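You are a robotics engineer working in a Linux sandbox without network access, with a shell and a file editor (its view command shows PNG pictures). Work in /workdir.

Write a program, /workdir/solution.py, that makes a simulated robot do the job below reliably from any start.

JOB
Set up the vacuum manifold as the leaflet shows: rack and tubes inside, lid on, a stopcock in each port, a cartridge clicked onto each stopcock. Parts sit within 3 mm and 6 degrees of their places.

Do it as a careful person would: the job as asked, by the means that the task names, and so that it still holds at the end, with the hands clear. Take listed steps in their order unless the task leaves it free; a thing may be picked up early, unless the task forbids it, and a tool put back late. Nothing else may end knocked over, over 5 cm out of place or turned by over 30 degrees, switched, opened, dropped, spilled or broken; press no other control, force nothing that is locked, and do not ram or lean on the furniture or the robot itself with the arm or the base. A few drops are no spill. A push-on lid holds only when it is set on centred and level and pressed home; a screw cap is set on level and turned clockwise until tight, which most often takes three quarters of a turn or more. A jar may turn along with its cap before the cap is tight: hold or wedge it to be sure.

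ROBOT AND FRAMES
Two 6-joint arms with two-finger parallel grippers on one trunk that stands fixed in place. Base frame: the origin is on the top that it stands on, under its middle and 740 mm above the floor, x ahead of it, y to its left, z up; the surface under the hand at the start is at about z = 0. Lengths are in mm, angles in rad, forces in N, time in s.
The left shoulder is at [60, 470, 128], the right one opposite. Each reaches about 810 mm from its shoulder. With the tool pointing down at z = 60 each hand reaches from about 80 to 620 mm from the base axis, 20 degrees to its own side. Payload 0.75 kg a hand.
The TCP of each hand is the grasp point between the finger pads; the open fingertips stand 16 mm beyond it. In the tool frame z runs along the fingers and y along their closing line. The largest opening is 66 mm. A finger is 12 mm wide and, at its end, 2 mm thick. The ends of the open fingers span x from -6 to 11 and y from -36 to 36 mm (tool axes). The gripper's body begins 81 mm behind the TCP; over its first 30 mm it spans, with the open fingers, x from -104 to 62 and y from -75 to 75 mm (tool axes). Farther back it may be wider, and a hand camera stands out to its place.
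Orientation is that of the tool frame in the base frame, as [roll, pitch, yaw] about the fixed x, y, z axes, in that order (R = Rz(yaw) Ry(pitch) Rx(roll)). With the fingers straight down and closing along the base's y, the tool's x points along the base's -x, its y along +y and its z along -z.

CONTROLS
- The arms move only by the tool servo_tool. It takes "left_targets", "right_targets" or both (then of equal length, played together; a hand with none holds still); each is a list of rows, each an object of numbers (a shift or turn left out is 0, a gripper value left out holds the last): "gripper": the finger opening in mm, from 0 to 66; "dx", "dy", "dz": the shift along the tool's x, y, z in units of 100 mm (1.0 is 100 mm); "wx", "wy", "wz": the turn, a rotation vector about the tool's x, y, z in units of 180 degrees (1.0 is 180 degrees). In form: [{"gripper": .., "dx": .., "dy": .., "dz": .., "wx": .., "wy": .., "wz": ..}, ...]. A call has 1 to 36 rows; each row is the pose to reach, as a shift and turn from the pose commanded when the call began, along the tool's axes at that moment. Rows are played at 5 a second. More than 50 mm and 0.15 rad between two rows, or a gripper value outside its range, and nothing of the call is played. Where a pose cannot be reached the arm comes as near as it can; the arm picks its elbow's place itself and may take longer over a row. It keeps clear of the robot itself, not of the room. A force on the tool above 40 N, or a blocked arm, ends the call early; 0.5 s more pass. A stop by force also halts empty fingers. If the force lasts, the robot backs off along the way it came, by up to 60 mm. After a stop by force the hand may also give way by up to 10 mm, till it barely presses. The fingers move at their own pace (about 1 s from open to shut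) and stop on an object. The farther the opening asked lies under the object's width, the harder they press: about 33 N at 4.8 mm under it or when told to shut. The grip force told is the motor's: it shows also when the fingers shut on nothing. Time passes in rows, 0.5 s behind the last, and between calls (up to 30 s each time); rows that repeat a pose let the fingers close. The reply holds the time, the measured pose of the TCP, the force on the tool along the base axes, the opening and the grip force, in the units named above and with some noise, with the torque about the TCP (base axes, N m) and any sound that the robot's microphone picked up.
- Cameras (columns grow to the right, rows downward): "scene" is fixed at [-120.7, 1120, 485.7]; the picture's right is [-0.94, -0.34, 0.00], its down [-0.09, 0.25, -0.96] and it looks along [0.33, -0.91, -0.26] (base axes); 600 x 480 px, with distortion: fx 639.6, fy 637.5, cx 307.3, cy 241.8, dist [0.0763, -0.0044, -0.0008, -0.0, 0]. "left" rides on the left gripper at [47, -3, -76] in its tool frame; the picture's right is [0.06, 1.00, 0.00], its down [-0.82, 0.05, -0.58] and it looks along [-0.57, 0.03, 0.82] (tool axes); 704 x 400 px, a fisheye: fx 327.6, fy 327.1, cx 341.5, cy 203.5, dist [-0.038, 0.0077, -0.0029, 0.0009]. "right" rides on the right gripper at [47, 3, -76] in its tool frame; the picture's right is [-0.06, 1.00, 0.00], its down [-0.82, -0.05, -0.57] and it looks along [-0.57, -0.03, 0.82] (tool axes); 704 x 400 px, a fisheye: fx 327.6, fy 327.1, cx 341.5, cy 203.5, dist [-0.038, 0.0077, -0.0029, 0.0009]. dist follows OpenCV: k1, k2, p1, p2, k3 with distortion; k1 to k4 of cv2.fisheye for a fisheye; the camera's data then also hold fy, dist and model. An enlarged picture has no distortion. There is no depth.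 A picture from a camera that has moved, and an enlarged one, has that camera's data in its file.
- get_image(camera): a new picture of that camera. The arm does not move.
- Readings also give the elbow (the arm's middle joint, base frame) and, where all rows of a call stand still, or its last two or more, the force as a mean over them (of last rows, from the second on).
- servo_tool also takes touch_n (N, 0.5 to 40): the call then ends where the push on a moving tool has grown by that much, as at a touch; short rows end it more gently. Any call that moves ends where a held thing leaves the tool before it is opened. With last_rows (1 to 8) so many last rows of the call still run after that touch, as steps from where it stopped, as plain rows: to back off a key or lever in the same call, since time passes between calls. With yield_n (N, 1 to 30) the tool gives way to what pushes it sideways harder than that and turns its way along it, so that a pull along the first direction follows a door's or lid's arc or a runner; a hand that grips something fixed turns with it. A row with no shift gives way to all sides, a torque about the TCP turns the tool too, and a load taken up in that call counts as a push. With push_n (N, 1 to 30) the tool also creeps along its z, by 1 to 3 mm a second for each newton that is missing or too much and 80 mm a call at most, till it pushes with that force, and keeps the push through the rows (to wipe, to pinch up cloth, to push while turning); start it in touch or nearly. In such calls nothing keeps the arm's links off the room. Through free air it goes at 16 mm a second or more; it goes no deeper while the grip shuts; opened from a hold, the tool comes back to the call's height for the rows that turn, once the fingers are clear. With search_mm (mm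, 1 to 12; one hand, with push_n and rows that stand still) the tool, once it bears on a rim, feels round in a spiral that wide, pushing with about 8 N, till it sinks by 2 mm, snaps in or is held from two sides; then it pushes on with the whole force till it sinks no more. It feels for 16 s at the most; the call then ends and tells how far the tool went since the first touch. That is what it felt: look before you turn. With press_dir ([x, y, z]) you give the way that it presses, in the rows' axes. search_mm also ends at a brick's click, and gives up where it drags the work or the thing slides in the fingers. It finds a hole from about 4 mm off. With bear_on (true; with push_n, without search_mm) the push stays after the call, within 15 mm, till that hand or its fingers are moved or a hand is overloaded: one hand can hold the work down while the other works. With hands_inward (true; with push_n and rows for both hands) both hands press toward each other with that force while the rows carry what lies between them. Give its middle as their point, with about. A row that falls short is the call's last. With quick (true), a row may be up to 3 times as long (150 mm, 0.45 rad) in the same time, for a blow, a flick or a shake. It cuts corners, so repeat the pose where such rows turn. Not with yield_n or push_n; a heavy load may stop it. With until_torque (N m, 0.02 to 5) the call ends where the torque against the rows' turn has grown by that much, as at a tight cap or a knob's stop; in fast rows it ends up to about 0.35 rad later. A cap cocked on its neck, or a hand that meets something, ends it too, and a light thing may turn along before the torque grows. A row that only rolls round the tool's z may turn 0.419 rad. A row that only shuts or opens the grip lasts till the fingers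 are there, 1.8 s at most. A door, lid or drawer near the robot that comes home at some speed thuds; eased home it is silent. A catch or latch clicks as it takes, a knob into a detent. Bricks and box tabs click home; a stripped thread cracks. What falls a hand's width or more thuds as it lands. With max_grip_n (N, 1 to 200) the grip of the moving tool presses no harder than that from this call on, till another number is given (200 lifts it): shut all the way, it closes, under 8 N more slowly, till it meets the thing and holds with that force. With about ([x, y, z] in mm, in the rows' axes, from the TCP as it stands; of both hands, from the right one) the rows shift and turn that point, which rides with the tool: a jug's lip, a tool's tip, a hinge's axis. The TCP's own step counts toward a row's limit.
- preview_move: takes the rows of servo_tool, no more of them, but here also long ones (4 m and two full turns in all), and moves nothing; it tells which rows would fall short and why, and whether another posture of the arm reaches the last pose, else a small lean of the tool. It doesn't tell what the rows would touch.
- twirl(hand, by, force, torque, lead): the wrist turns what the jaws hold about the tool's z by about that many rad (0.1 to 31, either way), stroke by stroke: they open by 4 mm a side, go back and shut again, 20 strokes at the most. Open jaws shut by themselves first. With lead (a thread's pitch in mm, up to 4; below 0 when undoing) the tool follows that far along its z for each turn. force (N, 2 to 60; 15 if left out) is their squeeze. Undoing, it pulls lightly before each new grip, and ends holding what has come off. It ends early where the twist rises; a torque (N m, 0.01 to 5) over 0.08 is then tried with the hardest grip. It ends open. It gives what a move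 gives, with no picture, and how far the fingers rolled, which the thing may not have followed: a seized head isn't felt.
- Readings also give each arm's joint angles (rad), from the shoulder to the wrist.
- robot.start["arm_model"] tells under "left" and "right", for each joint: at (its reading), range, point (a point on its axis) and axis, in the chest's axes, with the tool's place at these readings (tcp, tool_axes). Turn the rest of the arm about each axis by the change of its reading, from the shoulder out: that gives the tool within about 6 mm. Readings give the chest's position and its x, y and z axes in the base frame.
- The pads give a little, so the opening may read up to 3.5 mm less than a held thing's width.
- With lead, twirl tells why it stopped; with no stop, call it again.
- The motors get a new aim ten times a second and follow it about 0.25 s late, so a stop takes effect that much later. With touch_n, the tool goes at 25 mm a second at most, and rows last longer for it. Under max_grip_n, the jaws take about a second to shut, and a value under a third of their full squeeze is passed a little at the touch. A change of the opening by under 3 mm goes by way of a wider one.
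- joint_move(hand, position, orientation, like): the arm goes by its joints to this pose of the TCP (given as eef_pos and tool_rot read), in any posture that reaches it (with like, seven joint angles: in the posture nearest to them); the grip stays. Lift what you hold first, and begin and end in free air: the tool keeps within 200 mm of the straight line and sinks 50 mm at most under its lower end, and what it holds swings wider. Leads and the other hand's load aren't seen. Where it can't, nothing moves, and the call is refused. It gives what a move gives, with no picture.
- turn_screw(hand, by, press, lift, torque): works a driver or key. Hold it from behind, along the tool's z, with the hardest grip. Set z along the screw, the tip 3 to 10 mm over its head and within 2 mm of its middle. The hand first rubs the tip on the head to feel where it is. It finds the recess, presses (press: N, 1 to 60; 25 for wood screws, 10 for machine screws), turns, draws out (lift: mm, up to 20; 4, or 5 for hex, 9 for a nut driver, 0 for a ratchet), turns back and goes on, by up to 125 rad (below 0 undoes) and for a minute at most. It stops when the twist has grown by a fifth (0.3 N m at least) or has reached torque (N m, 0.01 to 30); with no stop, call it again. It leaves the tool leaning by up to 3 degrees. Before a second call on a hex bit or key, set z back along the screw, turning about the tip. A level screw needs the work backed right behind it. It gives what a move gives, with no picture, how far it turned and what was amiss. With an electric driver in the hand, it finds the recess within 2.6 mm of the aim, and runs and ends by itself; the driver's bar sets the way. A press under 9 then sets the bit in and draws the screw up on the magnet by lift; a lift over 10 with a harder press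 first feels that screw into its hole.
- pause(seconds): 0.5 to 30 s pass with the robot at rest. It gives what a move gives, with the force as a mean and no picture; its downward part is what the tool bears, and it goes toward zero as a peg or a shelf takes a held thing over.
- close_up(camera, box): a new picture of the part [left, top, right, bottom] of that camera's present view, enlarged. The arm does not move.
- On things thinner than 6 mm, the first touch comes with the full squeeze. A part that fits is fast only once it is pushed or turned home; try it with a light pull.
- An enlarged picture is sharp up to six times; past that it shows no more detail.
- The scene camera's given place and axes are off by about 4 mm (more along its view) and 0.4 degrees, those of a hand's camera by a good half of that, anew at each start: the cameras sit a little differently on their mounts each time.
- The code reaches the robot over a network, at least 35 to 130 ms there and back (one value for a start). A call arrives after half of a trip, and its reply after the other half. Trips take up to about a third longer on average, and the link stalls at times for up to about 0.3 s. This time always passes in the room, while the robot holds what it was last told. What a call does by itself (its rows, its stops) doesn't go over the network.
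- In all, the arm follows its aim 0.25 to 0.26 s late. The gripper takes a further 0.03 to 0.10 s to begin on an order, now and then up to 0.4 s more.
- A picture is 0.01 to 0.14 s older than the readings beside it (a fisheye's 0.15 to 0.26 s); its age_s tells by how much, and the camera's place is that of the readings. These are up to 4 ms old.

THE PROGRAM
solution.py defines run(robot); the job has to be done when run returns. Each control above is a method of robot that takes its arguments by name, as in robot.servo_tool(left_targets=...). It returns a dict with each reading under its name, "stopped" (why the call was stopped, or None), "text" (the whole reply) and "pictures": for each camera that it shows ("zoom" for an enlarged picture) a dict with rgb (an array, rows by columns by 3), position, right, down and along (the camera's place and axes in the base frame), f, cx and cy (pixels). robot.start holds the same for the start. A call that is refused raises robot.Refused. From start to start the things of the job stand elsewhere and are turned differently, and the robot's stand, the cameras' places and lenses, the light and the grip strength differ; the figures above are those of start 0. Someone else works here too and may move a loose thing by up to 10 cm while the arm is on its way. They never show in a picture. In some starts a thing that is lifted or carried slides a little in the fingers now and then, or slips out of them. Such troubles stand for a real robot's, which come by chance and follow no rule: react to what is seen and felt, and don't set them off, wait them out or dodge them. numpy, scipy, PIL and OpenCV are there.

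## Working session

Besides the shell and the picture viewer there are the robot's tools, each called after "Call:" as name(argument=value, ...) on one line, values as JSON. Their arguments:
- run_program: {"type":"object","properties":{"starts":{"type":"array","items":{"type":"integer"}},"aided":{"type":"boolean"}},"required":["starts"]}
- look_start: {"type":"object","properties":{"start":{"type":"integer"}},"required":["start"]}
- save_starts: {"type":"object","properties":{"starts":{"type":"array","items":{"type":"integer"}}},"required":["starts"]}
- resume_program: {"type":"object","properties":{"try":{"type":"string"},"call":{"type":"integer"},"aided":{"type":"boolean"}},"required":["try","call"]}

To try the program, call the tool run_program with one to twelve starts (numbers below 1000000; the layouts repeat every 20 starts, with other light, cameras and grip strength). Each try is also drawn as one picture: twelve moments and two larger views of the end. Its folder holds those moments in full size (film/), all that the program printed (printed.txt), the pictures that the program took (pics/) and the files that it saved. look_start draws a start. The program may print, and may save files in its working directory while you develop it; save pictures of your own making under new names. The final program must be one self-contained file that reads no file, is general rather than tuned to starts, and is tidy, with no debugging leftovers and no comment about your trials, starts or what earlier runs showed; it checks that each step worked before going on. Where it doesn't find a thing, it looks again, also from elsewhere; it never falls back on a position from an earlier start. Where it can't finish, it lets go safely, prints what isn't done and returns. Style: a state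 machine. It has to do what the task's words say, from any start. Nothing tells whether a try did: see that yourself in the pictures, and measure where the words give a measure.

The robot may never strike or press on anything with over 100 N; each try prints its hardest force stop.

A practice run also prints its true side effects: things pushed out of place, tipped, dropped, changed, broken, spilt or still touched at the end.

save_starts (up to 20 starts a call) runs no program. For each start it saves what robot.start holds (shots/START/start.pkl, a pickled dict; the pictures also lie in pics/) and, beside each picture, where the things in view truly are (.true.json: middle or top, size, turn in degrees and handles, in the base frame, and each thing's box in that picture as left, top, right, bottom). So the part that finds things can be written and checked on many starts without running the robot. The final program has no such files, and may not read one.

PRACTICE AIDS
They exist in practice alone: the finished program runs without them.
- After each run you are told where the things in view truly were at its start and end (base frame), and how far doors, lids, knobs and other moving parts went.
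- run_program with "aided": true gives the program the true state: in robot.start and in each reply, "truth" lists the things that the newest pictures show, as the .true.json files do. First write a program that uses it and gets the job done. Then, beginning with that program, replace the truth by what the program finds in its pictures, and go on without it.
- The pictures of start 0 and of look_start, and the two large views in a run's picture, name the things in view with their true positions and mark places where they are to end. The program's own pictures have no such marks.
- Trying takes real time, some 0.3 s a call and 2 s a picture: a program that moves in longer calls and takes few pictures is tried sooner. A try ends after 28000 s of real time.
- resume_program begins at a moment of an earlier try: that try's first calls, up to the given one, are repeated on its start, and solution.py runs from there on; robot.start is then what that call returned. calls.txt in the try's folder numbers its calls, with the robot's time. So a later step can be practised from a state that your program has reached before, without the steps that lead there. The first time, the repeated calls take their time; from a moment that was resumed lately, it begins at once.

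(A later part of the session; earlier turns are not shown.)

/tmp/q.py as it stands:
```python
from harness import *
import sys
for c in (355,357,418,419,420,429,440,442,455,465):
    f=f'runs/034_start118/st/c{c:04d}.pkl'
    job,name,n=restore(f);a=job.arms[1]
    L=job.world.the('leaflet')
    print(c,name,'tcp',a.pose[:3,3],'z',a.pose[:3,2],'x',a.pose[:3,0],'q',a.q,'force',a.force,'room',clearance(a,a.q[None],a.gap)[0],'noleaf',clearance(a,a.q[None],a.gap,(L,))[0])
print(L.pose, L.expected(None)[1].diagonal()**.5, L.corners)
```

```bash
cd /workdir; cat src/h_eye.py src/i_grasp.py
```

```text
# ---------------------------------------------------------------- going about and looking

class Hands:
    """Both arms, of which one works at a time."""

    def __init__(self, robot):
        self.world = World()
        self.arms = [Arm(self.world, robot, side) for side in SHOULDERS]
        self.examined, self.restarts = [], 0
        self.cells = grid(np.arange(0, 780, 35), np.arange(-605, 500, 35), [15])
        self.likely = np.exp(-((self.cells[:, 0] - 330) / 500) ** 2 - ((self.cells[:, 1] + 50) / 600) ** 2)
        self.unseen = self.likely.copy()

    def park(self, arm):
        q = joints(arm.side, pose((300, SHOULDERS[arm.side][1], 330)) @ pointing(0, 0))
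        if norm(arm.q - q) > .1:
            self.go(arm, [q], False)

    def go(self, arm, goals, alone=True):
        """Takes the arm to the first of these joint angles that it finds a way to."""
        if alone:
            self.park(next(other for other in self.arms if other is not arm))
        arm.affirm()
        for care, q in itertools.product((1, .6, .3), goals):
            path = route(arm, q, care) if np.isfinite(q).all() else None
            if path is not None:
                arm.follow(path)
                return arm.affirm()
        raise Trouble(f'no clear way for the {arm.side} arm')

    def sight(self, arm, q, points, near=560):
        """How well each point would show from these joint angles, from 0 to 1; it should be that near."""
        T = frames(arm.side, q)[6]
        C = T @ arm.lens.local
        seen = carry(inverse(C), points)
        field = arm.extent / 2 - (60, 15) if arm.held else arm.extent[1] / 2 - 15
        shows = (np.abs(arm.fisheye(seen) - arm.extent / 2) < field).all(1) & (seen[:, 2] > 60)
        in_front = [(T, jaws(arm.gap if arm.held else OPEN), -4)]
        if arm.held:
            in_front.append((T @ arm.held.local, arm.held.solids, 0))
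        for W, solids, shrink in in_front:
            shows &= first_hit(solids, place(inverse(W), C[:3, 3]), carry(inverse(W), points), shrink) > 1
        shows[shows] = ~self.world.hidden(C[:3, 3], points[shows], arm.held)
        return shows * np.clip(1.3 * unit(C[:3, 3] - points)[:, 2], 0, 1) * np.minimum(near / norm(seen), 1) ** 2

    def visit(self, targets, distance, worth):
        """Takes a free hand to the view of one of the targets that is worth most for the way to it."""
        options = []
        for arm in (arm for arm in self.arms if not arm.held):
            q = viewpoints(arm, targets[RANDOM.integers(len(targets), size=500)], distance,
                           RANDOM.uniform(-np.pi, np.pi, 500), RANDOM.uniform(-55, 35, 500) * DEG, 22 * DEG)
            options += [(worth(arm, q) / (8 + norm(q - arm.q)), arm, q) for q in q[:30] if norm(q - arm.q) > .3]
        if not options:
            raise Trouble('no view can be reached')
        options.sort(key=lambda option: -option[0])
        arm = options[0][1]
        self.go(arm, [q for _, other, q in options if other is arm][:3])
        if arm.gap < OPEN - 5:
            arm.grip(OPEN)
        return arm

    def view(self, points, distance):
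        """A picture of the points from about that far."""
        arm = self.visit(points.mean(0)[None], distance, lambda arm, q: self.sight(arm, q, points, distance).sum())
        return arm.close_up(points, 45)

    def glance(self, arm, T, points):
        """Goes to a place near the tool pose T from which the points show past what the hand holds."""
        steps = scatter(spread((50, 50, 20), 12), 300) + np.r_[35 * Z, 0 * Z]
        q = joints(arm.side, nudged(T, steps * (1.6 if arm.held.kind in BIG else 1)))
        q = q[within(q) & (norm(q - arm.q) > .3)]
        q = q[clearance(arm, q, arm.gap, load=arm.held)[:, 0] > 14][:60] if len(q) else q
        home = joints(arm.side, T)
        self.go(arm, sorted(q, key=lambda q: -self.sight(arm, q, points, 220).sum() / (2 + norm(q - home)))[:3])

    def survey(self):
        """Looks from high up at what has been seen least."""
        targets = self.cells[RANDOM.choice(len(self.cells), 100, p=self.unseen / self.unseen.sum())]
        distance = RANDOM.uniform(*(480, 520) if self.world.clutter > LOW else (330, 480))
        arm = self.visit(targets, distance, lambda arm, q: self.unseen @ self.sight(arm, q, self.cells))
        self.unseen += .002 * self.likely - .8 * self.unseen * self.sight(arm, arm.q, self.cells)
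        self.scan(arm)

    def scan(self, arm):
        """Searches all that the camera has in view."""
        picture = arm.close_up([place(arm.lens.pose, Z)], 200)
        self.world.update(picture, (), 900, [kind for kind in BIG if not self.world.missing(kind)])
        for thing in self.world.things:
            stands = thing.kind in BIG and not (thing.seat or thing.held or self.world.missing(thing.kind))
            if stands and thing.misses > 1:
                self.lose(thing)
        if self.world.strayed and self.world.clutter > LOW and self.restarts < 2:
            self.world.forget()
            self.unseen, self.restarts = self.likely.copy(), self.restarts + 1
        self.world.discover(picture)

    def lose(self, thing):
        """The next surveys are to look first round where it was."""
        self.unseen += 2 * np.exp(-(norm(self.cells[:, :2] - thing.middle[:2]) / 110) ** 2)
        self.examined.clear()
        self.world.lose(thing)

    def review(self, part):
        """Looks at a part from a new side; unless it is down in its seat, it is lost if it does not show."""
        seen = self.world.update(self.view(carry(part.pose, part.box.corners * 1.3), 240), [part], 400)
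        if part.base.gone(seen, 2):
            self.lose(part.base)
        elif part not in seen and not part.settled:
            self.lose(part)

    def visits(self, hint):
        return [old for old in self.examined if old.kind == hint.kind and norm(old.at - hint.at) < 35]

    def examine(self, hint):
        """Enlarges a hint from a new, slanting side, and the others that show well from there."""
        world = self.world
        points = np.array([hint.at] + [other.at for other in world.hints])
        stale = unit([Z] + [old.eye - old.at for old in self.visits(hint)])

        def worth(arm, q):
            sight, eye = self.sight(arm, q, points, 300), place(frames(arm.side, q)[6], arm.mount[:3, 3])
            return sight[0] * (3 + sight.sum()) * min(norm(stale - unit(eye - hint.at)).min(), .55)

        self.examined.append(hint)
        arm = self.visit(points[:1], 280, worth)
        self.examined[-1] = hint._replace(eye=arm.lens.pose[:3, 3])
        for other in [hint] + world.hints:
            if any(other is left for left in world.hints) and self.sight(arm, arm.q, other.at[None], 300)[0] > .45:
                world.update(arm.close_up([other.at], 75), (), 380)


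# ---------------------------------------------------------------- grasps and seats

Move = namedtuple('Move', 'cost arm part grip width opening seat goal')
Grip = namedtuple('Grip', 'width spots tilts cost on turns', defaults=(0, np.eye(4), True))
ANY_TILT = range(0, 170, 15)
GRIPS = {  # spots: the gripped point's height, and how far the fingertips reach past it; turns: it fits at any spin
    'rack': [Grip(13.6, [(84, 9)], (0, 15, 28, 40)), Grip(15.6, [(84, 9)], (0, 15, 28, 40), 1, turned(Z, 90 * DEG))],
    'lid': [Grip(32, [(30, 9), (32, 6)], (0, 15, 28, 40)), Grip(16, [(37, 4)], (0, 15), 2, turned(Z, 90 * DEG))],
    'tube': [Grip(16, [(80, 9), (80, 3)], (0, 15, 30, 45, 60))],
    'stopcock': [Grip(12.4, [(29, 11), (32, 5.5), (31, 3), (31, 1.5)], (0, 15, 30, 45, 60, 75))],
    'cartridge': [Grip(15.6, [(48, 9), (48, 5.5), (48, 3), (36, 9)], (35, 45, 55, 65, 78))]}
RESCUES = {  # good enough to take a part out of a tight place
    'tube': [Grip(16, grid((10, 45, 80), (2, 5.5)), ANY_TILT)],
    'stopcock': [Grip(12.4, grid((28, 32, 36), (1.5, 4)), ANY_TILT), Grip(5.8, grid((1, 4), (1.5, 4)), ANY_TILT, 2),
                 Grip(36.9, grid([0], (2, 5.5)), [0], 1, pose(18.4 * Z, 90 * DEG * X)),
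                 *(Grip(21.4, grid([18], (2, 5.5)), ANY_TILT, 1, pose(-3.2 * Y, yaw * Z), False)
                   for yaw in (0, np.pi))],
    'cartridge': [Grip(15.6, grid((11, 26, 42, 60), (2, 5.5)), ANY_TILT), Grip(4.3, grid([1], (1.5, 4)), ANY_TILT, 3)]}
Manner = namedtuple('Manner', 'grips spare slant room')  # spare: how much wider than the part the fingers open
USUAL = Manner(GRIPS, 10, .4, .6), Manner(GRIPS, 5, .4, .6)
DARING = Manner(RESCUES, 7, .5, .6), Manner(RESCUES, 4, .6, -1), Manner(RESCUES, 3, .7, -3)
FREEDOM = {'rack': (1, 1, 0, 0, 0, 1), 'stopcock': (0, 0, 0, 0, 0, 1), 'cartridge': (0, 0, 0, 0, 0, 1)}
SUNK = {'rack': 7, 'tube': 4.5, 'lid': 4.5, 'stopcock': 2.6, 'cartridge': 2.6}  # seen any higher, it hangs
BACK, HOVER = 70, 18  # how far from the grasp, and how far over the seat's mouth, the hand first looks


class Seat:
    """A place for a part on its owner; a final one is where the leaflet shows it."""

    def __init__(self, owner, local, depth, final):
        self.owner, self.local, self.depth, self.final = owner, local, depth, final

    @property
    def pose(self):
        return self.owner.pose @ self.local


def spins(kind):
    """The turns about its own axis at which a part is tried."""
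    return turned(Z, np.arange(0, 360, 180 if kind in BIG else 10) * DEG)


def grips(kind, W, grip):
    """Tool poses in the part's frame, by sort and spin, with their costs; W is the part's pose."""
    height, reach, tilt = np.array([(*spot, tilt * DEG) for spot in grip.spots
                                    for tilt in np.union1d(grip.tilts, np.negative(grip.tilts))]).T[..., None]
    level = turned(Z, heading(W[2]) * (W[2, 2] < .9 and grip.turns))  # on a lying part the fingers close level
    G = (level @ spins(kind) @ grip.on @ pose(height[..., None] * Z) @ pointing(0, tilt)
         @ pose((reach[..., None] - 16) * Z - 3 * X))
    corners = [solid.corners for solid in SHAPES[kind]]
    middles = [(ends + np.roll(ends, 8, 0)) / 2 for ends in corners]
    points = carry(inverse(G), np.concatenate(corners + middles)).reshape(-1, 3)
    swept = fingers(grip.width + .2, 64, (-27, 0, 23, 36), (-3, 0, 10, 12))
    touch = np.min([finger.distance(points - 1.5 * Z) for finger in swept], 0).reshape(*G.shape[:2], -1).min(2) < 0
    touch[:, 1:] |= not grip.turns
    return G, np.where(touch, np.inf, grip.cost + 8 / (reach + 1) + np.minimum(np.abs(tilt), 1.4) ** 2)


def strain(arm, T, rise, gap, part, cost, least=.6):
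    """Adds to the cost how awkward each tool pose is; the arm has to reach it, above it and behind it."""
    q = joints(arm.side, T)
    above, behind = joints(arm.side, pose(rise * Z) @ T), joints(arm.side, T @ pose(-45 * Z))
    ok = np.isfinite(cost) & within(q) & within(above) & within(behind)
    out = np.full(cost.shape, np.inf)
    if ok.any():
        room = clearance(arm, q[ok], gap, (part,))[:, 0]
        margin = np.minimum(q[ok] - LOWEST, HIGHEST - q[ok])
        out[ok] = (cost[ok] + np.where(room > least, 6 / np.clip(room, .6, 8) + 5 * np.maximum(.6 - room, 0), np.inf)
                   + 4 * np.maximum(.35 - margin, 0).sum(1))
    return out


def passable(arm, T, shift, gap, part, least=.6):
    """Whether the tool can go straight from T by that shift."""
    q = joints(arm.side, pose(np.linspace(0, shift, 9)) @ T)
    smooth = within(q).all() and np.abs(np.diff(q, axis=0)).max() < .4
    return smooth and clearance(arm, q, gap, (part,))[:, 0].min() > least - .3


def placings(arm, part, G, width, seat, cost):
    """The tool poses at the seat for these grips, with their costs; a slanting view shows both tip and seat."""
    T = seat.pose @ G
    sight = unit(place(T, 16 * Z) - place(T, arm.mount[:3, 3]))
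    unseen = place(inverse(G), 0 * Z)[..., 0] > 30
    cost = cost + 6 * (norm(sight[..., :2]) - .5) ** 2 + 3 * unseen
    return T, strain(arm, T, seat.depth + HOVER, width + 6, part, cost)


def insertable(arm, T, width, part, seat):
    return passable(arm, T, (seat.depth + HOVER) * Z, width, part) and passable(arm, T, -45 * T[:3, 2], width + 6, part)


def any_spin(part, seat):
    """Whether the part may sit there at any of its spins."""
    return not (seat.final and part.kind == 'stopcock')


def lift_of(part):
    return max(part.seat.depth + 12 if part.seat else 0, 45)


def picks(arm, part, W, rise, manner, whim):
    """The width, tool poses and costs of each grip on the part at pose W; whim lets chance into the costs."""
    for grip in manner.grips.get(part.kind, ()):
        G, cost = grips(part.kind, W, grip)
        slant = np.abs((W @ G)[..., 2, 1]) * (W[2, 2] < .9)
        usable = (slant < manner.slant) & ((W @ G)[..., 2, 2] < 0)
        cost = np.where(usable, cost + 8 * slant + whim * RANDOM.random(cost.shape), np.inf)
        yield grip.width, G, strain(arm, W @ G, rise, grip.width + manner.spare, part, cost, manner.room)


def holds(arm, part, manner, whim):
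    """Moves that grip a seated part, to set it right where it is."""
    for width, G, costs in picks(arm, part, part.pose, 0, manner, whim):
        for index in zip(*np.unravel_index(np.argsort(costs, None)[:8], costs.shape)):
            T, opening = part.pose @ G[index], width + manner.spare
            if np.isfinite(costs[index]) and passable(arm, T, -BACK * T[:3, 2], opening, part, manner.room):
                yield Move(costs[index], arm, part, G[index], width, opening, part.seat, home(part, part.seat))


def plan(arm, part, W, seats, manner, whim):
    """The arm's best move of the part from pose W to each seat that it can take it to."""
    options, spare = list(picks(arm, part, W, lift_of(part), manner, whim)), manner.spare
    for seat in seats:
        moves = []
        for width, G, pick in options:
            free, usable = any_spin(part, seat), np.isfinite(pick)
            T, put = placings(arm, part, G, width, seat, np.where(usable | (free & usable.any(1)[:, None]), 0, np.inf))
            for _ in range(25):
                total = pick + (put.min(1, keepdims=True) if free else put)
                i, j = np.unravel_index(total.argmin(), total.shape)
                k, start = put[i].argmin() if free else j, W @ G[i, j]
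                if not np.isfinite(total[i, j]):
                    break
                if not (passable(arm, start, -BACK * start[:3, 2], width + spare, part, manner.room)
                        and passable(arm, start, lift_of(part) * Z, width, part, manner.room)):
                    pick[i, j] = np.inf
                elif not insertable(arm, T[i, k], width, part, seat):
                    put[i, k] = np.inf
                else:
                    goal = seat.local @ G[i, k] @ inverse(G[i, j])
                    moves.append(Move(total[i, j], arm, part, G[i, j], width, width + spare, seat, goal))
                    break
        if moves:
            yield min(moves, key=lambda move: move.cost)


def replan(move, seats):
    """The move as it can be finished with the part as it now sits in the fingers, or None."""
    arm, part = move.arm, move.part
    for seat in seats:
        G = spins(part.kind)[:None if any_spin(part, seat) else 1] @ inverse(part.local)
        T, cost = placings(arm, part, G, move.width, seat, .3 * norm(joints(arm.side, seat.pose @ G) - arm.q))
        for k in np.argsort(cost)[:12]:
            if np.isfinite(cost[k]) and insertable(arm, T[k], move.width, part, seat):
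                return move._replace(seat=seat, goal=seat.local @ G[k] @ part.local)
    return None


def home(part, seat):
    """The rightly seated pose on the seat's owner that is nearest to the part's; a clicked one rights its owner too."""
    spin = heading((inverse(seat.local) @ part.seen_from(seat.owner)[0])[:3, 0])
    spin = np.pi * round(spin / np.pi) if part.kind in BIG else spin * any_spin(part, seat)
    righted = inverse(seat.owner.local) @ seat.owner.seat.local if part.clicked and seat.owner.seat else np.eye(4)
    return righted @ seat.local @ turned(Z, spin)


def offset(part, seat, down):
    """The step, in its owner's axes, from the part to its home; if it is down, only where it has play."""
    step = between(part.seen_from(seat.owner)[0], home(part, seat))
    return step * FREEDOM.get(part.kind, 0) if down else step


def misfit(part, seat, down):
    """How far the part is off its seat, as a share of the 3 mm and 6 degrees allowed; a rack's ends count too."""
    step, points = offset(part, seat, down), part.box.corners.mean(0) + np.outer(SLOTS, X) * (part.kind == 'rack')
    return max(norm(step[:3] + np.cross(step[3:], points)).max() / 3, norm(step[3:]) / (6 * DEG))


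def hang(part, seat):
    """How high the part's bottom is over its seat, at the highest corner."""
    return carry(inverse(seat.pose) @ part.pose, part.box.corners[::2])[:, 2].max()


def sunk(part, seat):
    """Whether the part is down in its seat all round."""
    return hang(part, seat) < (SUNK[part.kind] if seat.final else seat.depth * .6)


class Planner:
    """Knows the seats, and chooses what goes where."""

    def __init__(self, world, arms):
        self.world, self.arms, self.places, self.shifted, self.whim = world, arms, {}, [], 0

    def seats(self, kind, table=SEATS):
        """All seats for that kind, or all its stations."""
        name, spots, depth = table.get(kind, (None, (), 0))
        owners = [owner for owner in self.world.all(name) if name not in SEATS or (owner.seat and owner.seat.final)]
        for owner in owners:
            turn = np.pi * (name == 'lid' and owner.local[0, 0] < 0) * Z  # the handles go to the tank's front
            self.places.setdefault((owner, kind), [Seat(owner, pose(at, turn), depth, table is SEATS) for at in spots])
        return [seat for owner in owners for seat in self.places[owner, kind]]

    def free(self, kind, table=SEATS):
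        return [seat for seat in self.seats(kind, table) if all(part.seat is not seat for part in self.world.things)]

    def take_stock(self):
        """Notes which parts have left their seats, which are down in them, and which stand in a station."""
        for part in self.world.things:
            seat = part.seat
            if seat and (seat.owner not in self.world.things or norm(offset(part, seat, part.settled)[:2]) > 9):
                part.seat, part.clicked, part.settled = None, False, False
            elif seat and seat.final and not part.settled and part.kind != 'cartridge' and sunk(part, seat):
                part.settle(home(part, seat))
            if not part.seat:
                stations = self.free(part.kind, STATIONS)
                part.seat = next((seat for seat in stations if misfit(part, seat, False) < 3), None)

    def spots(self, part):
        """Open places on the table to put the part down, those between the arms first; a small one is laid."""
        rest = pose(.5 * Z) if part.kind in BIG else pose((-part.box.size / 2, 0, 9.5), 90 * DEG * Y)
        places, yaws = RANDOM.uniform((80, -400, 0), (600, 400, 0), (600, 3)), RANDOM.uniform(-np.pi, np.pi, 600)
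        T = pose(places, np.outer(yaws, Z)) @ rest
        points = carry(T, lattice(part.box)).reshape(-1, 3)
        room = np.min([solid.distance(points) for solid in ROOM[1:] + self.world.walls()] + [
            thing.distance(points) for thing in self.world.things if thing is not part], 0).reshape(len(T), -1).min(1)
        order = np.argsort(np.abs(T[:, 1, 3]) / 4 - np.minimum(room, 80) + RANDOM.uniform(0, 60, len(T)))
        return [Seat(self.world.table, T[i], 0, False) for i in order[room[order] > 22][:20]]

    def moves(self, part, seats, W=None, manners=USUAL):
        """The best move to each of the seats that can be reached, the cheapest first."""
        for manner in manners:
            moves = [move for arm in self.arms
                     for move in plan(arm, part, part.pose if W is None else W, seats, manner, self.whim)]
            if moves:
                break
        return sorted(moves, key=lambda move: move.cost)

    def righting(self, part):
        for manner in (*USUAL, Manner(GRIPS, 4, .4, -1)):
            moves = [move for arm in self.arms for move in holds(arm, part, manner, self.whim)]
            if moves:
                return min(moves, key=lambda move: move.cost)
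        return None

    def relay(self, part, seat):
        """A move to a place from which the part can go on to the seat."""
        for places in self.free(part.kind, STATIONS), self.spots(part) * (part.kind != 'tube'):
            for move in self.moves(part, places)[:8]:
                if self.moves(part, [seat], move.seat.owner.pose @ move.goal):
                    return move
        for other in self.world.all('tube') * (part.kind == 'tube'):  # a seated tube moves on and leaves its hole
            if other.seat and other.seat.final and other not in self.shifted:
                for move in self.moves(other, [seat]):
                    self.shifted.append(other)
                    return move
        return None

    def next_move(self, kind):
        """Pairs the loose parts with the free seats, and begins with the hardest pair."""
        seats = self.free(kind)
        loose = [part for part in self.world.all(kind) if not (part.seat and part.seat.final)]
        direct = {(part, move.seat): move for part in loose for move in self.moves(part, seats)[::-1]}
        costs = np.array([[direct[part, seat].cost if (part, seat) in direct else 99 for seat in seats]
                          for part in loose])

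        def hardness(pair):
            move = direct.get(pair)
            return move.cost + norm(move.seat.pose[:3, 3] - SHOULDERS[move.arm.side]) / 20 if move else 999

        pairs = [(loose[i], seats[j]) for i, j in zip(*linear_sum_assignment(costs))]
        for pair in sorted(pairs, key=hardness, reverse=True):
            move = direct.get(pair) or self.relay(*pair)
            if move:
                return move
        for part in RANDOM.permutation(loose):
            for move in (self.moves(part, self.free(kind, STATIONS) * (not part.seat))
                         or self.moves(part, self.spots(part)[:6], None, USUAL + DARING)):
                return move
        return None
```

```bash
cd /workdir; cat src/e_arm.py src/d_filter.py
```

```text
# ---------------------------------------------------------------- an arm with its camera

SLACK = np.array([4.5, 2.4, 2.8, 2.6, 1, 4.1]) / 1000  # friction: how far each joint trails its command, unloaded
SIGNS = {'left': (-1, 1, 1, -1, 1, -1), 'right': 1}  # of the joint readings
STIFFNESS = np.array([75, 240, 227, 50, 80, 30]) * 1000  # N mm / rad


def dense(side, path, shift, turn):
    """The joint path with its steps cut up so that none moves the tool by more than that."""
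    out = [path[0]]
    for a, b in zip(path, path[1:]):
        T = frames(side, np.linspace(a, b, 9))[6]
        size = max(np.max(norm(between(A, B).reshape(2, 3)) / (shift, turn)) for A, B in zip(T, T[1:]))
        out += list(np.linspace(a, b, int(8.3 * size) + 2)[1:])
    return np.array(out)


def sag(side, q):
    """How far each joint's command has to lie off it to bear the arm's own weight."""
    F = frames(side, q)
    lumps = (F[2, :3, 3], 1, 2), (F[3, :3, 3], .8, 3), (place(F[6], (-10, 0, -120)), .9, 6)
    moment = sum(mass * np.cross(at - F[:6, :3, 3], Z) * (np.arange(6) < borne)[:, None] for at, mass, borne in lumps)
    return np.einsum('nij,nj,ni->n', F[:6, :3, :3], AXES, moment) * (0, 2, 2, 11, 6.5, 0) * 1e-5


def camera_pose(data):
    T = pose(data['position'])
    u, _, v = np.linalg.svd(np.c_[data['right'], data['down'], data['along']])
    T[:3, :3] = u @ v
    return T


class JointErrors(Node):
    """Six numbers in the filter, one for each joint reading."""

    def __init__(self, world, degrees):
        super().__init__(world, None, np.zeros(6), np.diag((np.array(degrees) * DEG) ** 2))

    def correct(self, step):
        self.local = self.local + step


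class Arm(JointErrors):
    """A joint reading is off by a constant, and by a wave over the joint's turn."""

    def __init__(self, world, robot, side):
        super().__init__(world, (.9, .4, .4, 2, 1.3, 2.7))
        self.waves = {wave: JointErrors(world, (.3, .25, .25, .5, .5, .4)) for wave in (np.sin, np.cos)}
        self.robot, self.side, self.held, self.clicked = robot, side, None, False
        self.note(robot.start)
        self.optics = {key: robot.start['pictures'][side][key] for key in ('f', 'fy', 'cx', 'cy', 'dist')}
        self.extent = np.array(robot.start['pictures'][side]['rgb'].shape[1::-1])
        self.mount = inverse(frames(side, self.reading)[6]) @ camera_pose(robot.start['pictures'][side])
        self.lens = Node(world, self, self.mount, spread(2.5, .3))
        self.tips = Thing(world, 'fingertips', self, np.eye(4), spread(.3, .2))
        self.trim = np.zeros(6)  # what is added to the commands
        self.push = np.zeros(3)  # the force that the hand is to exert
        self.guess()

    def error(self, reading):
        return self.local + sum(wave(reading) * height.local for wave, height in self.waves.items())

    @property
    def q(self):
        return self.reading + self.error(self.reading)

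    @property
    def pose(self):
        return frames(self.side, self.q)[6]

    def slope(self):
        J = np.zeros((6, len(self.world.P)))
        J[:, self.rows] = jacobian(self.side, self.q)
        for wave, height in self.waves.items():
            J[:, height.rows] = J[:, self.rows] * wave(self.reading)
        return J

    def note(self, reply):
        self.angles = [float(angle) for angle in reply[self.side + '_joint angles']]
        T = frames(self.side, np.delete(self.angles, 2) * SIGNS[self.side])[6]
        T[:3, 3] = reply[self.side + '_eef_pos']
        self.reading = joints(self.side, T)
        self.gap = reply[self.side + '_finger_gap']
        self.clicked |= 'snap' in reply['text'] or 'click' in reply['text']

    def guess(self):
        """Rows count from the last command; at first, and after a stop, that is known only by where the arm hangs."""
        self.command, self.doubtful = self.reading + sag(self.side, self.reading), True

    def affirm(self):
        """In free air, gives the command outright if it is in doubt; rows that fall short change it unannounced."""
        T, sent = frames(self.side, np.array([self.reading + sag(self.side, self.reading), self.command]))[6]
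        if self.doubtful or norm(between(T, sent) * np.repeat([1, 200], 3)) > 9:
            self.guess()
            angles = np.array([heading(T[2, [2, 1]]), -np.arcsin(T[2, 0]), heading(T[:2, 0])])
            with suppress(self.robot.Refused):
                self.note(self.robot.joint_move(
                    hand=self.side, position=T[:3, 3].tolist(), orientation=angles.tolist(), like=self.angles))
                self.doubtful = False

    def play(self, commands, gap=None, pace=1., **options):
        """Runs through these joint commands; a stop is Trouble."""
        commands = dense(self.side, [self.command, *commands], 45 * pace, .14 * pace)[1:]
        for chunk in np.array_split(commands, -(-len(commands) // 36)):
            poses = inverse(frames(self.side, self.command)[6]) @ frames(self.side, chunk)[6]
            steps = [between(np.eye(4), T) / np.repeat([100, np.pi], 3) for T in poses]
            rows = [dict(zip(('dx', 'dy', 'dz', 'wx', 'wy', 'wz'), step.tolist())) for step in steps]
            if gap is not None:
                rows[0]['gripper'] = float(gap)
            reply = self.robot.servo_tool(**{self.side + '_targets': rows}, **options)
            self.note(reply)
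            self.command = chunk[-1]
            if reply['stopped']:
                self.guess()
                raise Trouble(f"the {self.side} arm stopped: {reply['stopped']}")

    def grip(self, gap):
        self.play([self.command] * 2, gap)

    def lead(self, reading, way):
        """The command that brings the joints to this reading when they move that way."""
        droop = sag(self.side, reading) + self.push @ jacobian(self.side, reading)[:3] / STIFFNESS
        return reading + droop + self.trim + way * (SLACK + .5 * np.abs(droop))

    def follow(self, path, learn=0., **options):
        """Takes the true joints along the path, and learns that share of how far they fall short."""
        path = np.array([self.q, *path])
        path = path - self.error(path - self.error(path))
        self.blur(np.diag(np.abs(np.diff(path, axis=0)).sum(0) * 1e-3 ** 2))
        ways = np.clip(np.diff(path, axis=0) / 1e-4, -1, 1)
        commands = [self.lead(reading, way) for reading, way in zip(path[1:], ways)]
        self.play(commands + [commands[-1]] * 2 + [self.lead(path[-1], 0)], **options)
        self.trim = .98 * self.trim + learn * np.abs(ways[-1]) * np.clip(path[-1] - self.reading, -.004, .004)

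    def glide(self, T, step=2., learn=.15, **options):
        """Takes the tool straight to that pose, step mm a row."""
        whole = between(self.pose, T)
        rows = int(max(norm(whole[:3]), 200 * norm(whole[3:]), 12) / step) + 1
        path = np.unwrap(joints(self.side, nudged(self.pose, np.linspace(0, whole, rows + 1))), axis=0)
        if np.abs(np.diff(path, axis=0)).max() > .5:
            raise Trouble(f'the {self.side} arm cannot go straight there')
        self.follow(np.clip(path[1:], LOWEST - .1, HIGHEST + .04), learn, **options)

    def back_off(self, gap):
        """Opens the fingers that far and draws them back."""
        if abs(self.gap - gap) > 2:
            self.grip(gap)
        self.glide(self.pose @ pose(-45 * Z), 4)

    def press(self, force):
        """Presses down with this force on what the hand touches."""
        extra = -force * jacobian(self.side, self.reading)[2] / STIFFNESS
        self.play([self.command + share * extra for share in (*np.linspace(0, 1, int(force / 2) + 2)[1:], 1, 1)])

    def ease(self):
        """Lets up, so that the hand stays where it is."""
        rest = self.lead(self.reading, 0)
        self.play([(self.command + rest) / 2, rest])

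    def fisheye(self, points):
        """Where points in the camera's frame show in its whole picture."""
        angle = np.arctan2(norm(points[..., :2]), points[..., 2])
        angle = angle * np.polyval(np.r_[self.optics['dist'][::-1], 1], angle ** 2)
        return (unit(points[..., :2]) * angle[..., None] * (self.optics['f'], self.optics['fy'])
                + (self.optics['cx'], self.optics['cy']))

    def close_up(self, points, margin=0.):
        """A picture round these points of the room, with the fingers masked."""
        at = self.fisheye(carry(inverse(self.lens.pose), points))
        low, high = np.clip(at.min(0) - margin, 0, self.extent), np.clip(at.max(0) + margin, 0, self.extent)
        half = np.clip((high - low).max() / 2, 45, self.extent[1] / 2)
        middle = np.clip((low + high) / 2, half, self.extent - half)
        box = [int(edge) for edge in np.r_[middle - half, middle + half]]
        return self.develop(self.robot.close_up(camera=self.side, box=box)['pictures']['zoom'])

    def develop(self, data):
        self.reading = joints(self.side, camera_pose(data) @ inverse(self.mount))
        picture = Picture(data, self)
        if self.gap > OPEN - 1.5 and self.tips.expected(self.lens)[1][0, 0] > .2 ** 2:
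            self.world.track(picture, self.tips, loose=False)
        doubt = np.sqrt(self.lens.expected(self)[1][0, 0])
        hand = picture.depths(jaws(self.gap), inverse(self.lens.local), .3 + 2 * doubt)
        load = picture.depths(self.held.solids, self.held.seen_from(self.lens)[0], 2) if self.held else np.inf
        picture.apart &= np.isinf(hand)
        picture.free &= hand >= load
        return picture


# ---------------------------------------------------------------- the filter

def spread(shift, degrees):
    """The covariance of a step."""
    return np.diag(np.r_[np.broadcast_to(shift, 3), np.broadcast_to(degrees, 3) * DEG] ** 2)


def loosely(kind, T, shift, degrees):
    """The covariance of a step that takes a part at T about its middle; a round part's spin is left out."""
    moved = twice(T) @ lever(-bounds(kind).corners.mean(0))
    return moved @ spread(shift, (degrees, degrees, degrees * (kind not in ROUND))) @ moved.T


def lever(arm):
    """Maps a body's step at one point to its step at another, arm away."""
    return np.eye(6) - np.kron([[0, 1], [0, 0]], skew(arm))


def twice(T):
    return np.kron(np.eye(2), T[:3, :3])


class Node:
    """A pose on a parent's (or on the table), with six uncertain numbers in the filter."""

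    def __init__(self, world, parent, local, doubt):
        self.world, self.parent, self.local, self.first = world, parent, local, (local, doubt)
        self.rows = slice(len(world.P), len(world.P) + 6)
        world.P = np.pad(world.P, (0, 6))
        world.nodes.append(self)
        self.blur(doubt)

    @property
    def pose(self):
        return self.parent.pose @ self.local if self.parent else self.local

    def slope(self):
        """How the filter's numbers nudge this pose."""
        J, above = np.zeros((6, len(self.world.P))), np.eye(4)
        if self.parent:
            above = self.parent.pose
            J = lever(above[:3, :3] @ self.local[:3, 3]) @ self.parent.slope()
        J[:, self.rows] += twice(above)
        return J

    def seen_from(self, frame):
        """This pose in another node's frame, and its slope."""
        if frame is None:
            return self.pose, self.slope()
        A, B = frame.pose, self.pose
        return inverse(A) @ B, twice(A).T @ (self.slope() - lever(B[:3, 3] - A[:3, 3]) @ frame.slope())

    def expected(self, frame):
        M, J = self.seen_from(frame)
        return M, J @ self.world.P @ J.T

    def correct(self, step):
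        self.local = nudged(self.local, step)

    def blur(self, doubt):
        self.world.P[self.rows, self.rows] += doubt

    def attach(self, parent, doubt):
        """From now on it rides on that parent."""
        self.local, J = self.seen_from(parent)
        self.parent, P = parent, self.world.P
        P[self.rows] = J @ P
        P[:, self.rows] = P @ J.T
        self.blur(doubt)

    def reset(self, parent, local, doubt):
        self.parent, self.local = parent, local
        self.world.P[self.rows], self.world.P[:, self.rows] = 0, 0
        self.blur(doubt)

    def observe(self, frame, M, H, pull=0, floor=0):
        """Takes in that this pose is M in that frame, with information H; floor is what no measure resolves."""
        P, applied = self.world.P, np.zeros(len(self.world.P))
        for _ in range(2):
            now, J = self.seen_from(frame)
            gain = P @ J.T @ np.linalg.inv(np.eye(6) + H @ (J @ P @ J.T + floor))
            total = gain @ (H @ (between(now, M) + J @ applied) + pull)
            for node in self.world.nodes:
                node.correct((total - applied)[node.rows])
            applied = total
        P -= gain @ H @ J @ P
        P[:] = (P + P.T) / 2


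PLAY = {  # how far a seated part can be from its place, with a spin of 0 where that does not show
    'rack': spread((2, 2, .1), (.05, .05, 1)), 'tube': spread((.5, .5, .3), (.7, .7, 0)),
    'lid': spread((.7, .7, .2), (.1, .1, .3)), 'stopcock': spread((.2, .2, .3), (.6, .6, 6)),
    'cartridge': spread((.2, .2, .3), (.6, .6, 0))}


class Thing(Node):
    def __init__(self, world, kind, parent, local, doubt):
        super().__init__(world, parent, local, doubt)
        self.kind, self.solids, self.box = kind, SHAPES[kind], bounds(kind)
        self.seat, self.misses, self.clicked, self.settled = None, 0, False, False

    @property
    def middle(self):
        return place(self.pose, self.box.corners.mean(0))

    @property
    def corners(self):
        return carry(self.pose, self.box.corners)

    @property
    def held(self):
        return isinstance(self.parent, Arm)

    @property
    def base(self):
        """The lowest thing of the stack that it is part of."""
        return self.parent.base if isinstance(self.parent, Thing) else self

    def distance(self, points):
        return self.box.distance(carry(inverse(self.pose), points))

    def gone(self, seen, misses):
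        """Whether it has been missed that often, and nothing of its stack is among the things seen."""
        return self.misses >= misses and all(thing.base is not self.base for thing in seen)

    def swing(self, degrees):
        """The covariance of a held part's turn about the line between the pads."""
        step = np.r_[np.cross(Y, self.local[:3, 3]), Y] * degrees * DEG
        return np.outer(step, step)

    def leeway(self):
        """The covariance of a shift that it may have had unseen."""
        if self.settled:
            return PLAY[self.kind]
        if self.kind in BIG and not (self.seat or self.held):
            return spread((3, 3, .1), (.05, .05, 2))
        loose = loosely(self.kind, self.local, 5 if self.kind in BIG else 3, 400 / self.box.size)
        return loose + self.swing(10 * (self.kind in BIG and self.held))

    def jostle(self):
        """A seated part may shift within its play."""
        if self.settled:
            self.blur(PLAY[self.kind] / 9)

    def settle(self, local):
        """Takes in that it is down in its seat, at about this pose on its parent."""
        self.observe(self.parent, local, np.linalg.pinv(PLAY[self.kind]))
        self.settled = True
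```

```bash
cd /workdir; cat q.py see.py harness.py | head -220; grep -v "TEXT.*head pan" runs/049_start208/log.txt | sed -n '225,300p' | cut -c1-200
```

```text
from harness import *
run=sys.argv[1]
for i in range(int(sys.argv[2]),int(sys.argv[3])):
    tr=pickle.load(open(f'runs/{run}/st/t{i:03d}.pkl','rb'));job,a,p,pic=shot(run,i)
    t=job.world.the(sys.argv[4])
    print(i,[ {k:v for k,v in x.items() if k in('centre','yaw','tilt')} for x in tr if sys.argv[4] in x['name']],'est',t.middle,round(np.arccos(t.pose[2,2])/DEG,1),'tool tilt',round(np.arccos(-a.pose[2,2])/DEG,1),a.pose[:3,3],a.q)
from harness import *
def see(run,ii,cols=3,k=.85,raw=False):
    fs=[]
    for i in ii:
        job,a,p,pic=shot(run,i);w=job.world
        if not raw: w.update(pic)
        f=f'/tmp/o{len(fs):02d}.png';cv2.imwrite(f,draw(p['rgb'],pic,w,k));fs.append(f)
    mont(fs,cols,'v/a.png',1,[str(i) for i in ii])
if __name__=='__main__':
    ii=[int(x) for x in sys.argv[2].split(',')];see(sys.argv[1],ii,min(len(ii),3 if len(ii)<7 else 4),.85 if len(ii)<7 else .64,len(sys.argv)>3)
from dv import *
import dv,traceback
real_print=print
class Spy:
    verbose=False
    def __init__(s,robot,log,n=0): s.r=robot;s.start=robot.start;s.n=n;s.log=log;s.t=0;s.last=robot.start
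    def __getattr__(s,k):
        f=getattr(s.r,k)
        if not callable(f) or k=='Refused': return f
        def call(**kw):
            r=f(**kw);s.n+=1;s.t=r.get('time_s',s.t);s.last=r
            if r.get('stopped'): s.log('    STOP '+str(r['stopped'])[:150])
            if k=='servo_tool':
                side='left' if 'left_targets' in kw else 'right';s.log(f"      {s.n} {len(kw[side+'_targets'])}r f{r1(r[side+'_contact_force'])} z{r[side+'_eef_pos'][2]}") if s.verbose else None
            odd=[l for l in r['text'].splitlines() if l.strip() and not l.startswith(('left','right','chest','time'))]
            if odd and k!='close_up': s.log(f'    TEXT {s.n} '+' | '.join(odd)[:200])
            if k=='close_up' and 'truth' in r: pickle.dump(r['truth'],open(f'st/t{Recorder.me.n:03d}.pkl','wb'))
            return r
        return call
_track=World.track
def track(self,pic,th,*a,**k):
    self.lastfit=None;r=_track(self,pic,th,*a,**k);f=self.lastfit;self.lastfit=None
    if r is not None and f and hasattr(Recorder,'me'): Recorder.me.notes.append(f"{th.kind[:5] if ' ' not in th.kind else th.kind[0]+'T'}{'*'*isinstance(th.parent,Arm)}{'+' if r else '-'}{f.matched*10:.0f}"+('' if r else f'(c{f.colour:.1f}l{f.least:.1f}s{f.surprise:.0f})'))
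    return r
_locate=World.locate
def locate(self,*a,**k):
    f=_locate(self,*a,**k);self.lastfit=max(f,self.lastfit,key=lambda f:f.merit) if getattr(self,'lastfit',None) else f;return f
World.track=track;World.locate=locate
_adopt=World.adopt
def adopt(self,pic,kind,f,*a):
    _adopt(self,pic,kind,f,*a)
    if hasattr(Recorder,'me'): Recorder.me.notes.append(f'NEW:{kind[:5]}{f.matched*100:.0f}')
World.adopt=adopt
def r1(v): return '('+' '.join(f'{x:.1f}' for x in v)+')'
def drive(robot,resume=None,stop=lambda job,name:False,hook=None):
    out=open('log.txt','w',buffering=1);log=lambda s:real_print(s,file=out);spy=Spy(robot,log);dv.print=lambda s:log('!! '+s)
    if resume: job,name,spy.n=restore(resume,spy);state=getattr(job,name)
    if not resume: job=Job(spy);state=job.begin
    rec=Recorder(job);rec.notes=[];job.log=None
    if hook: state=hook(job,spy,log) or state
    while state:
        name=state.__name__;rec.save(f'c{spy.n:04d}',(job,name,spy.n));n0,p0=spy.n,rec.n;rec.notes.clear()
        if stop(job,name): break
        if name=='choose' and not resume and not hasattr(rec,'found'):
            rec.found=1;pickle.dump([(t.kind,t.pose) for t in job.world.things],open('world.pkl','wb'));log('FOUND '+str([len(job.world.all(k)) for k in COUNTS])+str({k:[int(x) for x in v] for k,v in job.world.seams.items()}))
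        def wrapped(state=state):
            try: return state()
            except (Trouble,robot.Refused): raise
            except Exception: log(traceback.format_exc());raise
        wrapped.__name__=name;cpu=time.process_time()
        try: state=job.step(wrapped)
        except Exception: real_print(traceback.format_exc()[-400:]);state=None
        m=job.move;o=f'c{n0} p{p0} {spy.t:.0f}s {name} '
        if m and name=='choose': o+=f'== {m.part.kind} at {r1(m.part.middle)} {m.arm.side} cost {m.cost:.1f} tilt {np.arccos(-m.grip[2,2])/DEG:.0f} seat {r1(m.seat.local[:3,3])}{"" if m.seat.final else " RELAY"} '
        if m and name in('approach','close_in','grasp','lift'): 
            d=between(inverse(m.grip),m.part.seen_from(m.arm)[0]);o+=f'{r1(d[:3])}{r1(d[3:]/DEG)} gap {m.arm.gap:.1f} '
        if m and name in('carry','align','insert','right','lay','press','release','check'): d=job.astray();o+=f'{r1(d[:3])}{r1(d[3:]/DEG)} '
        if time.process_time()-cpu>5: o+=f'cpu{time.process_time()-cpu:.0f} '
        log(o+' '.join(rec.notes))
    rec.save('end',job)
    real_print('cpu',round(time.process_time()),[len(job.seated(k)) for k in SEATS],'troubles',sum(v for k,v in job.count.items() if k[0]=='trouble'))
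    return job,spy
c472 p153 1005s check (-0.2 0.9 -0.4)(1.2 0.3 -0.3) stopc+9 pT+10
c473 p154 1005s choose == stopcock at (420.8 -423.7 25.0) right cost 3.8 tilt 45 seat (82.0 0.0 18.8) 
c473 p154 1015s approach (-0.8 -0.2 69.5)(-1.0 -0.3 0.2) gap 22.8 stopc+8
c477 p155 1018s close_in (2.3 -0.4 25.8)(-0.3 -0.3 -0.4) gap 22.8 stopc+8
c479 p156 1022s grasp (0.9 -0.1 1.1)(0.0 -0.1 0.2) gap 11.2 
c481 p156 1027s lift (1.9 0.3 1.5)(-0.2 -0.4 -0.5) gap 11.2 stopc*+8
c483 p157 1031s carry (-0.3 -4.0 25.5)(-0.9 0.4 0.4) stopc*+8 lid+9
c485 p158 1033s align (-0.0 -1.6 18.0)(-0.2 0.2 0.2) stopc*+8
c487 p159 1040s insert (1.3 0.8 3.3)(0.4 0.1 -0.4) 
c489 p159 1044s press (1.3 -1.5 -0.9)(0.0 -0.1 -0.2) stopc*+8 stopc-5(c0.4l0.1s0)
c492 p160 1050s release (2.3 0.3 -1.3)(0.2 -0.5 -0.3) 
c494 p160 1050s check (0.8 -0.6 -1.1)(-0.4 -0.5 -0.5) stopc+9 stopc+8 lid+8
c495 p161 1050s choose 
c495 p161 1055s survey lid+9 pT+7 tank+7 tT+7 leafl+6
c498 p162 1061s search lid+9
c500 p163 1068s search lid+9
c503 p164 1068s search 
c503 p164 1068s choose 
c503 p164 1076s survey pT+9 tank+6
c506 p165 1076s search 
c506 p165 1076s choose 
c506 p165 1083s survey lid+9 tank+8 pT+8 tT+7 leafl+6
c509 p166 1083s search 
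c509 p166 1083s choose 
c509 p166 1092s survey pT+7 tank+8 lid+9
c512 p167 1102s search tank+8 lid+10
c515 p168 1102s search 
c515 p168 1102s choose 
c515 p168 1107s survey tT+9 tank+10 lid+7
c517 p169 1107s search 
c517 p169 1107s choose 
c517 p169 1117s survey pT+8 tank+7 lid+8
c520 p170 1121s search lid+10
c522 p171 1121s search 
c522 p171 1121s choose 
c522 p171 1128s survey lid+8 tank+7 pT+7 tT+9 leafl+8
c524 p172 1128s search 
c524 p172 1128s choose 
c524 p172 1138s survey 
c527 p173 1138s search 
c527 p173 1138s choose 
c527 p173 1143s survey tank+7 lid+7 tT+9
c529 p174 1143s search 
c529 p174 1143s choose 
c529 p174 1150s survey pT+8 tank+8
c532 p175 1150s search 
c532 p175 1150s choose 
c532 p175 1157s survey tank+9
c535 p176 1157s search 
c535 p176 1157s choose 
c535 p176 1164s survey tT+7 tank+9 lid+10 leafl+7
c537 p177 1164s search 
c537 p177 1164s choose 
c537 p177 1171s survey pT+7
c540 p178 1171s search 
c540 p178 1171s choose 
c540 p178 1174s survey pT+7 leafl+7
c542 p179 1174s search 
c542 p179 1174s choose 
c542 p179 1179s survey pT+7 tank+8
c544 p180 1179s search 
c544 p180 1179s choose 
c544 p180 1187s survey tT+8 lid+7 tank+9 leafl+7
c547 p181 1187s search 
c547 p181 1187s choose 
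c547 p181 1196s survey pT+6
c550 p182 1196s search 
c550 p182 1196s choose 
c550 p182 1205s survey tT+9 tank+9
c554 p183 1205s search 
c554 p183 1205s choose 
c554 p183 1216s survey pT+7 tT+7 lid+9 tank-6(c0.6l0.5s0) leafl+7
c557 p184 1219s search tank-5(c0.5l0.4s1) lid+8
c559 p185 1228s search lid+10
c562 p186 1230s search tank+6 lid+7
c564 p187 1230s search 
```

```bash
cd /workdir; SRC=/workdir/snap/049 python see.py 049_start208 96,97,98,99,100,101,102,103,104 2>&1 | tail -5
```

```text
(no output)
```

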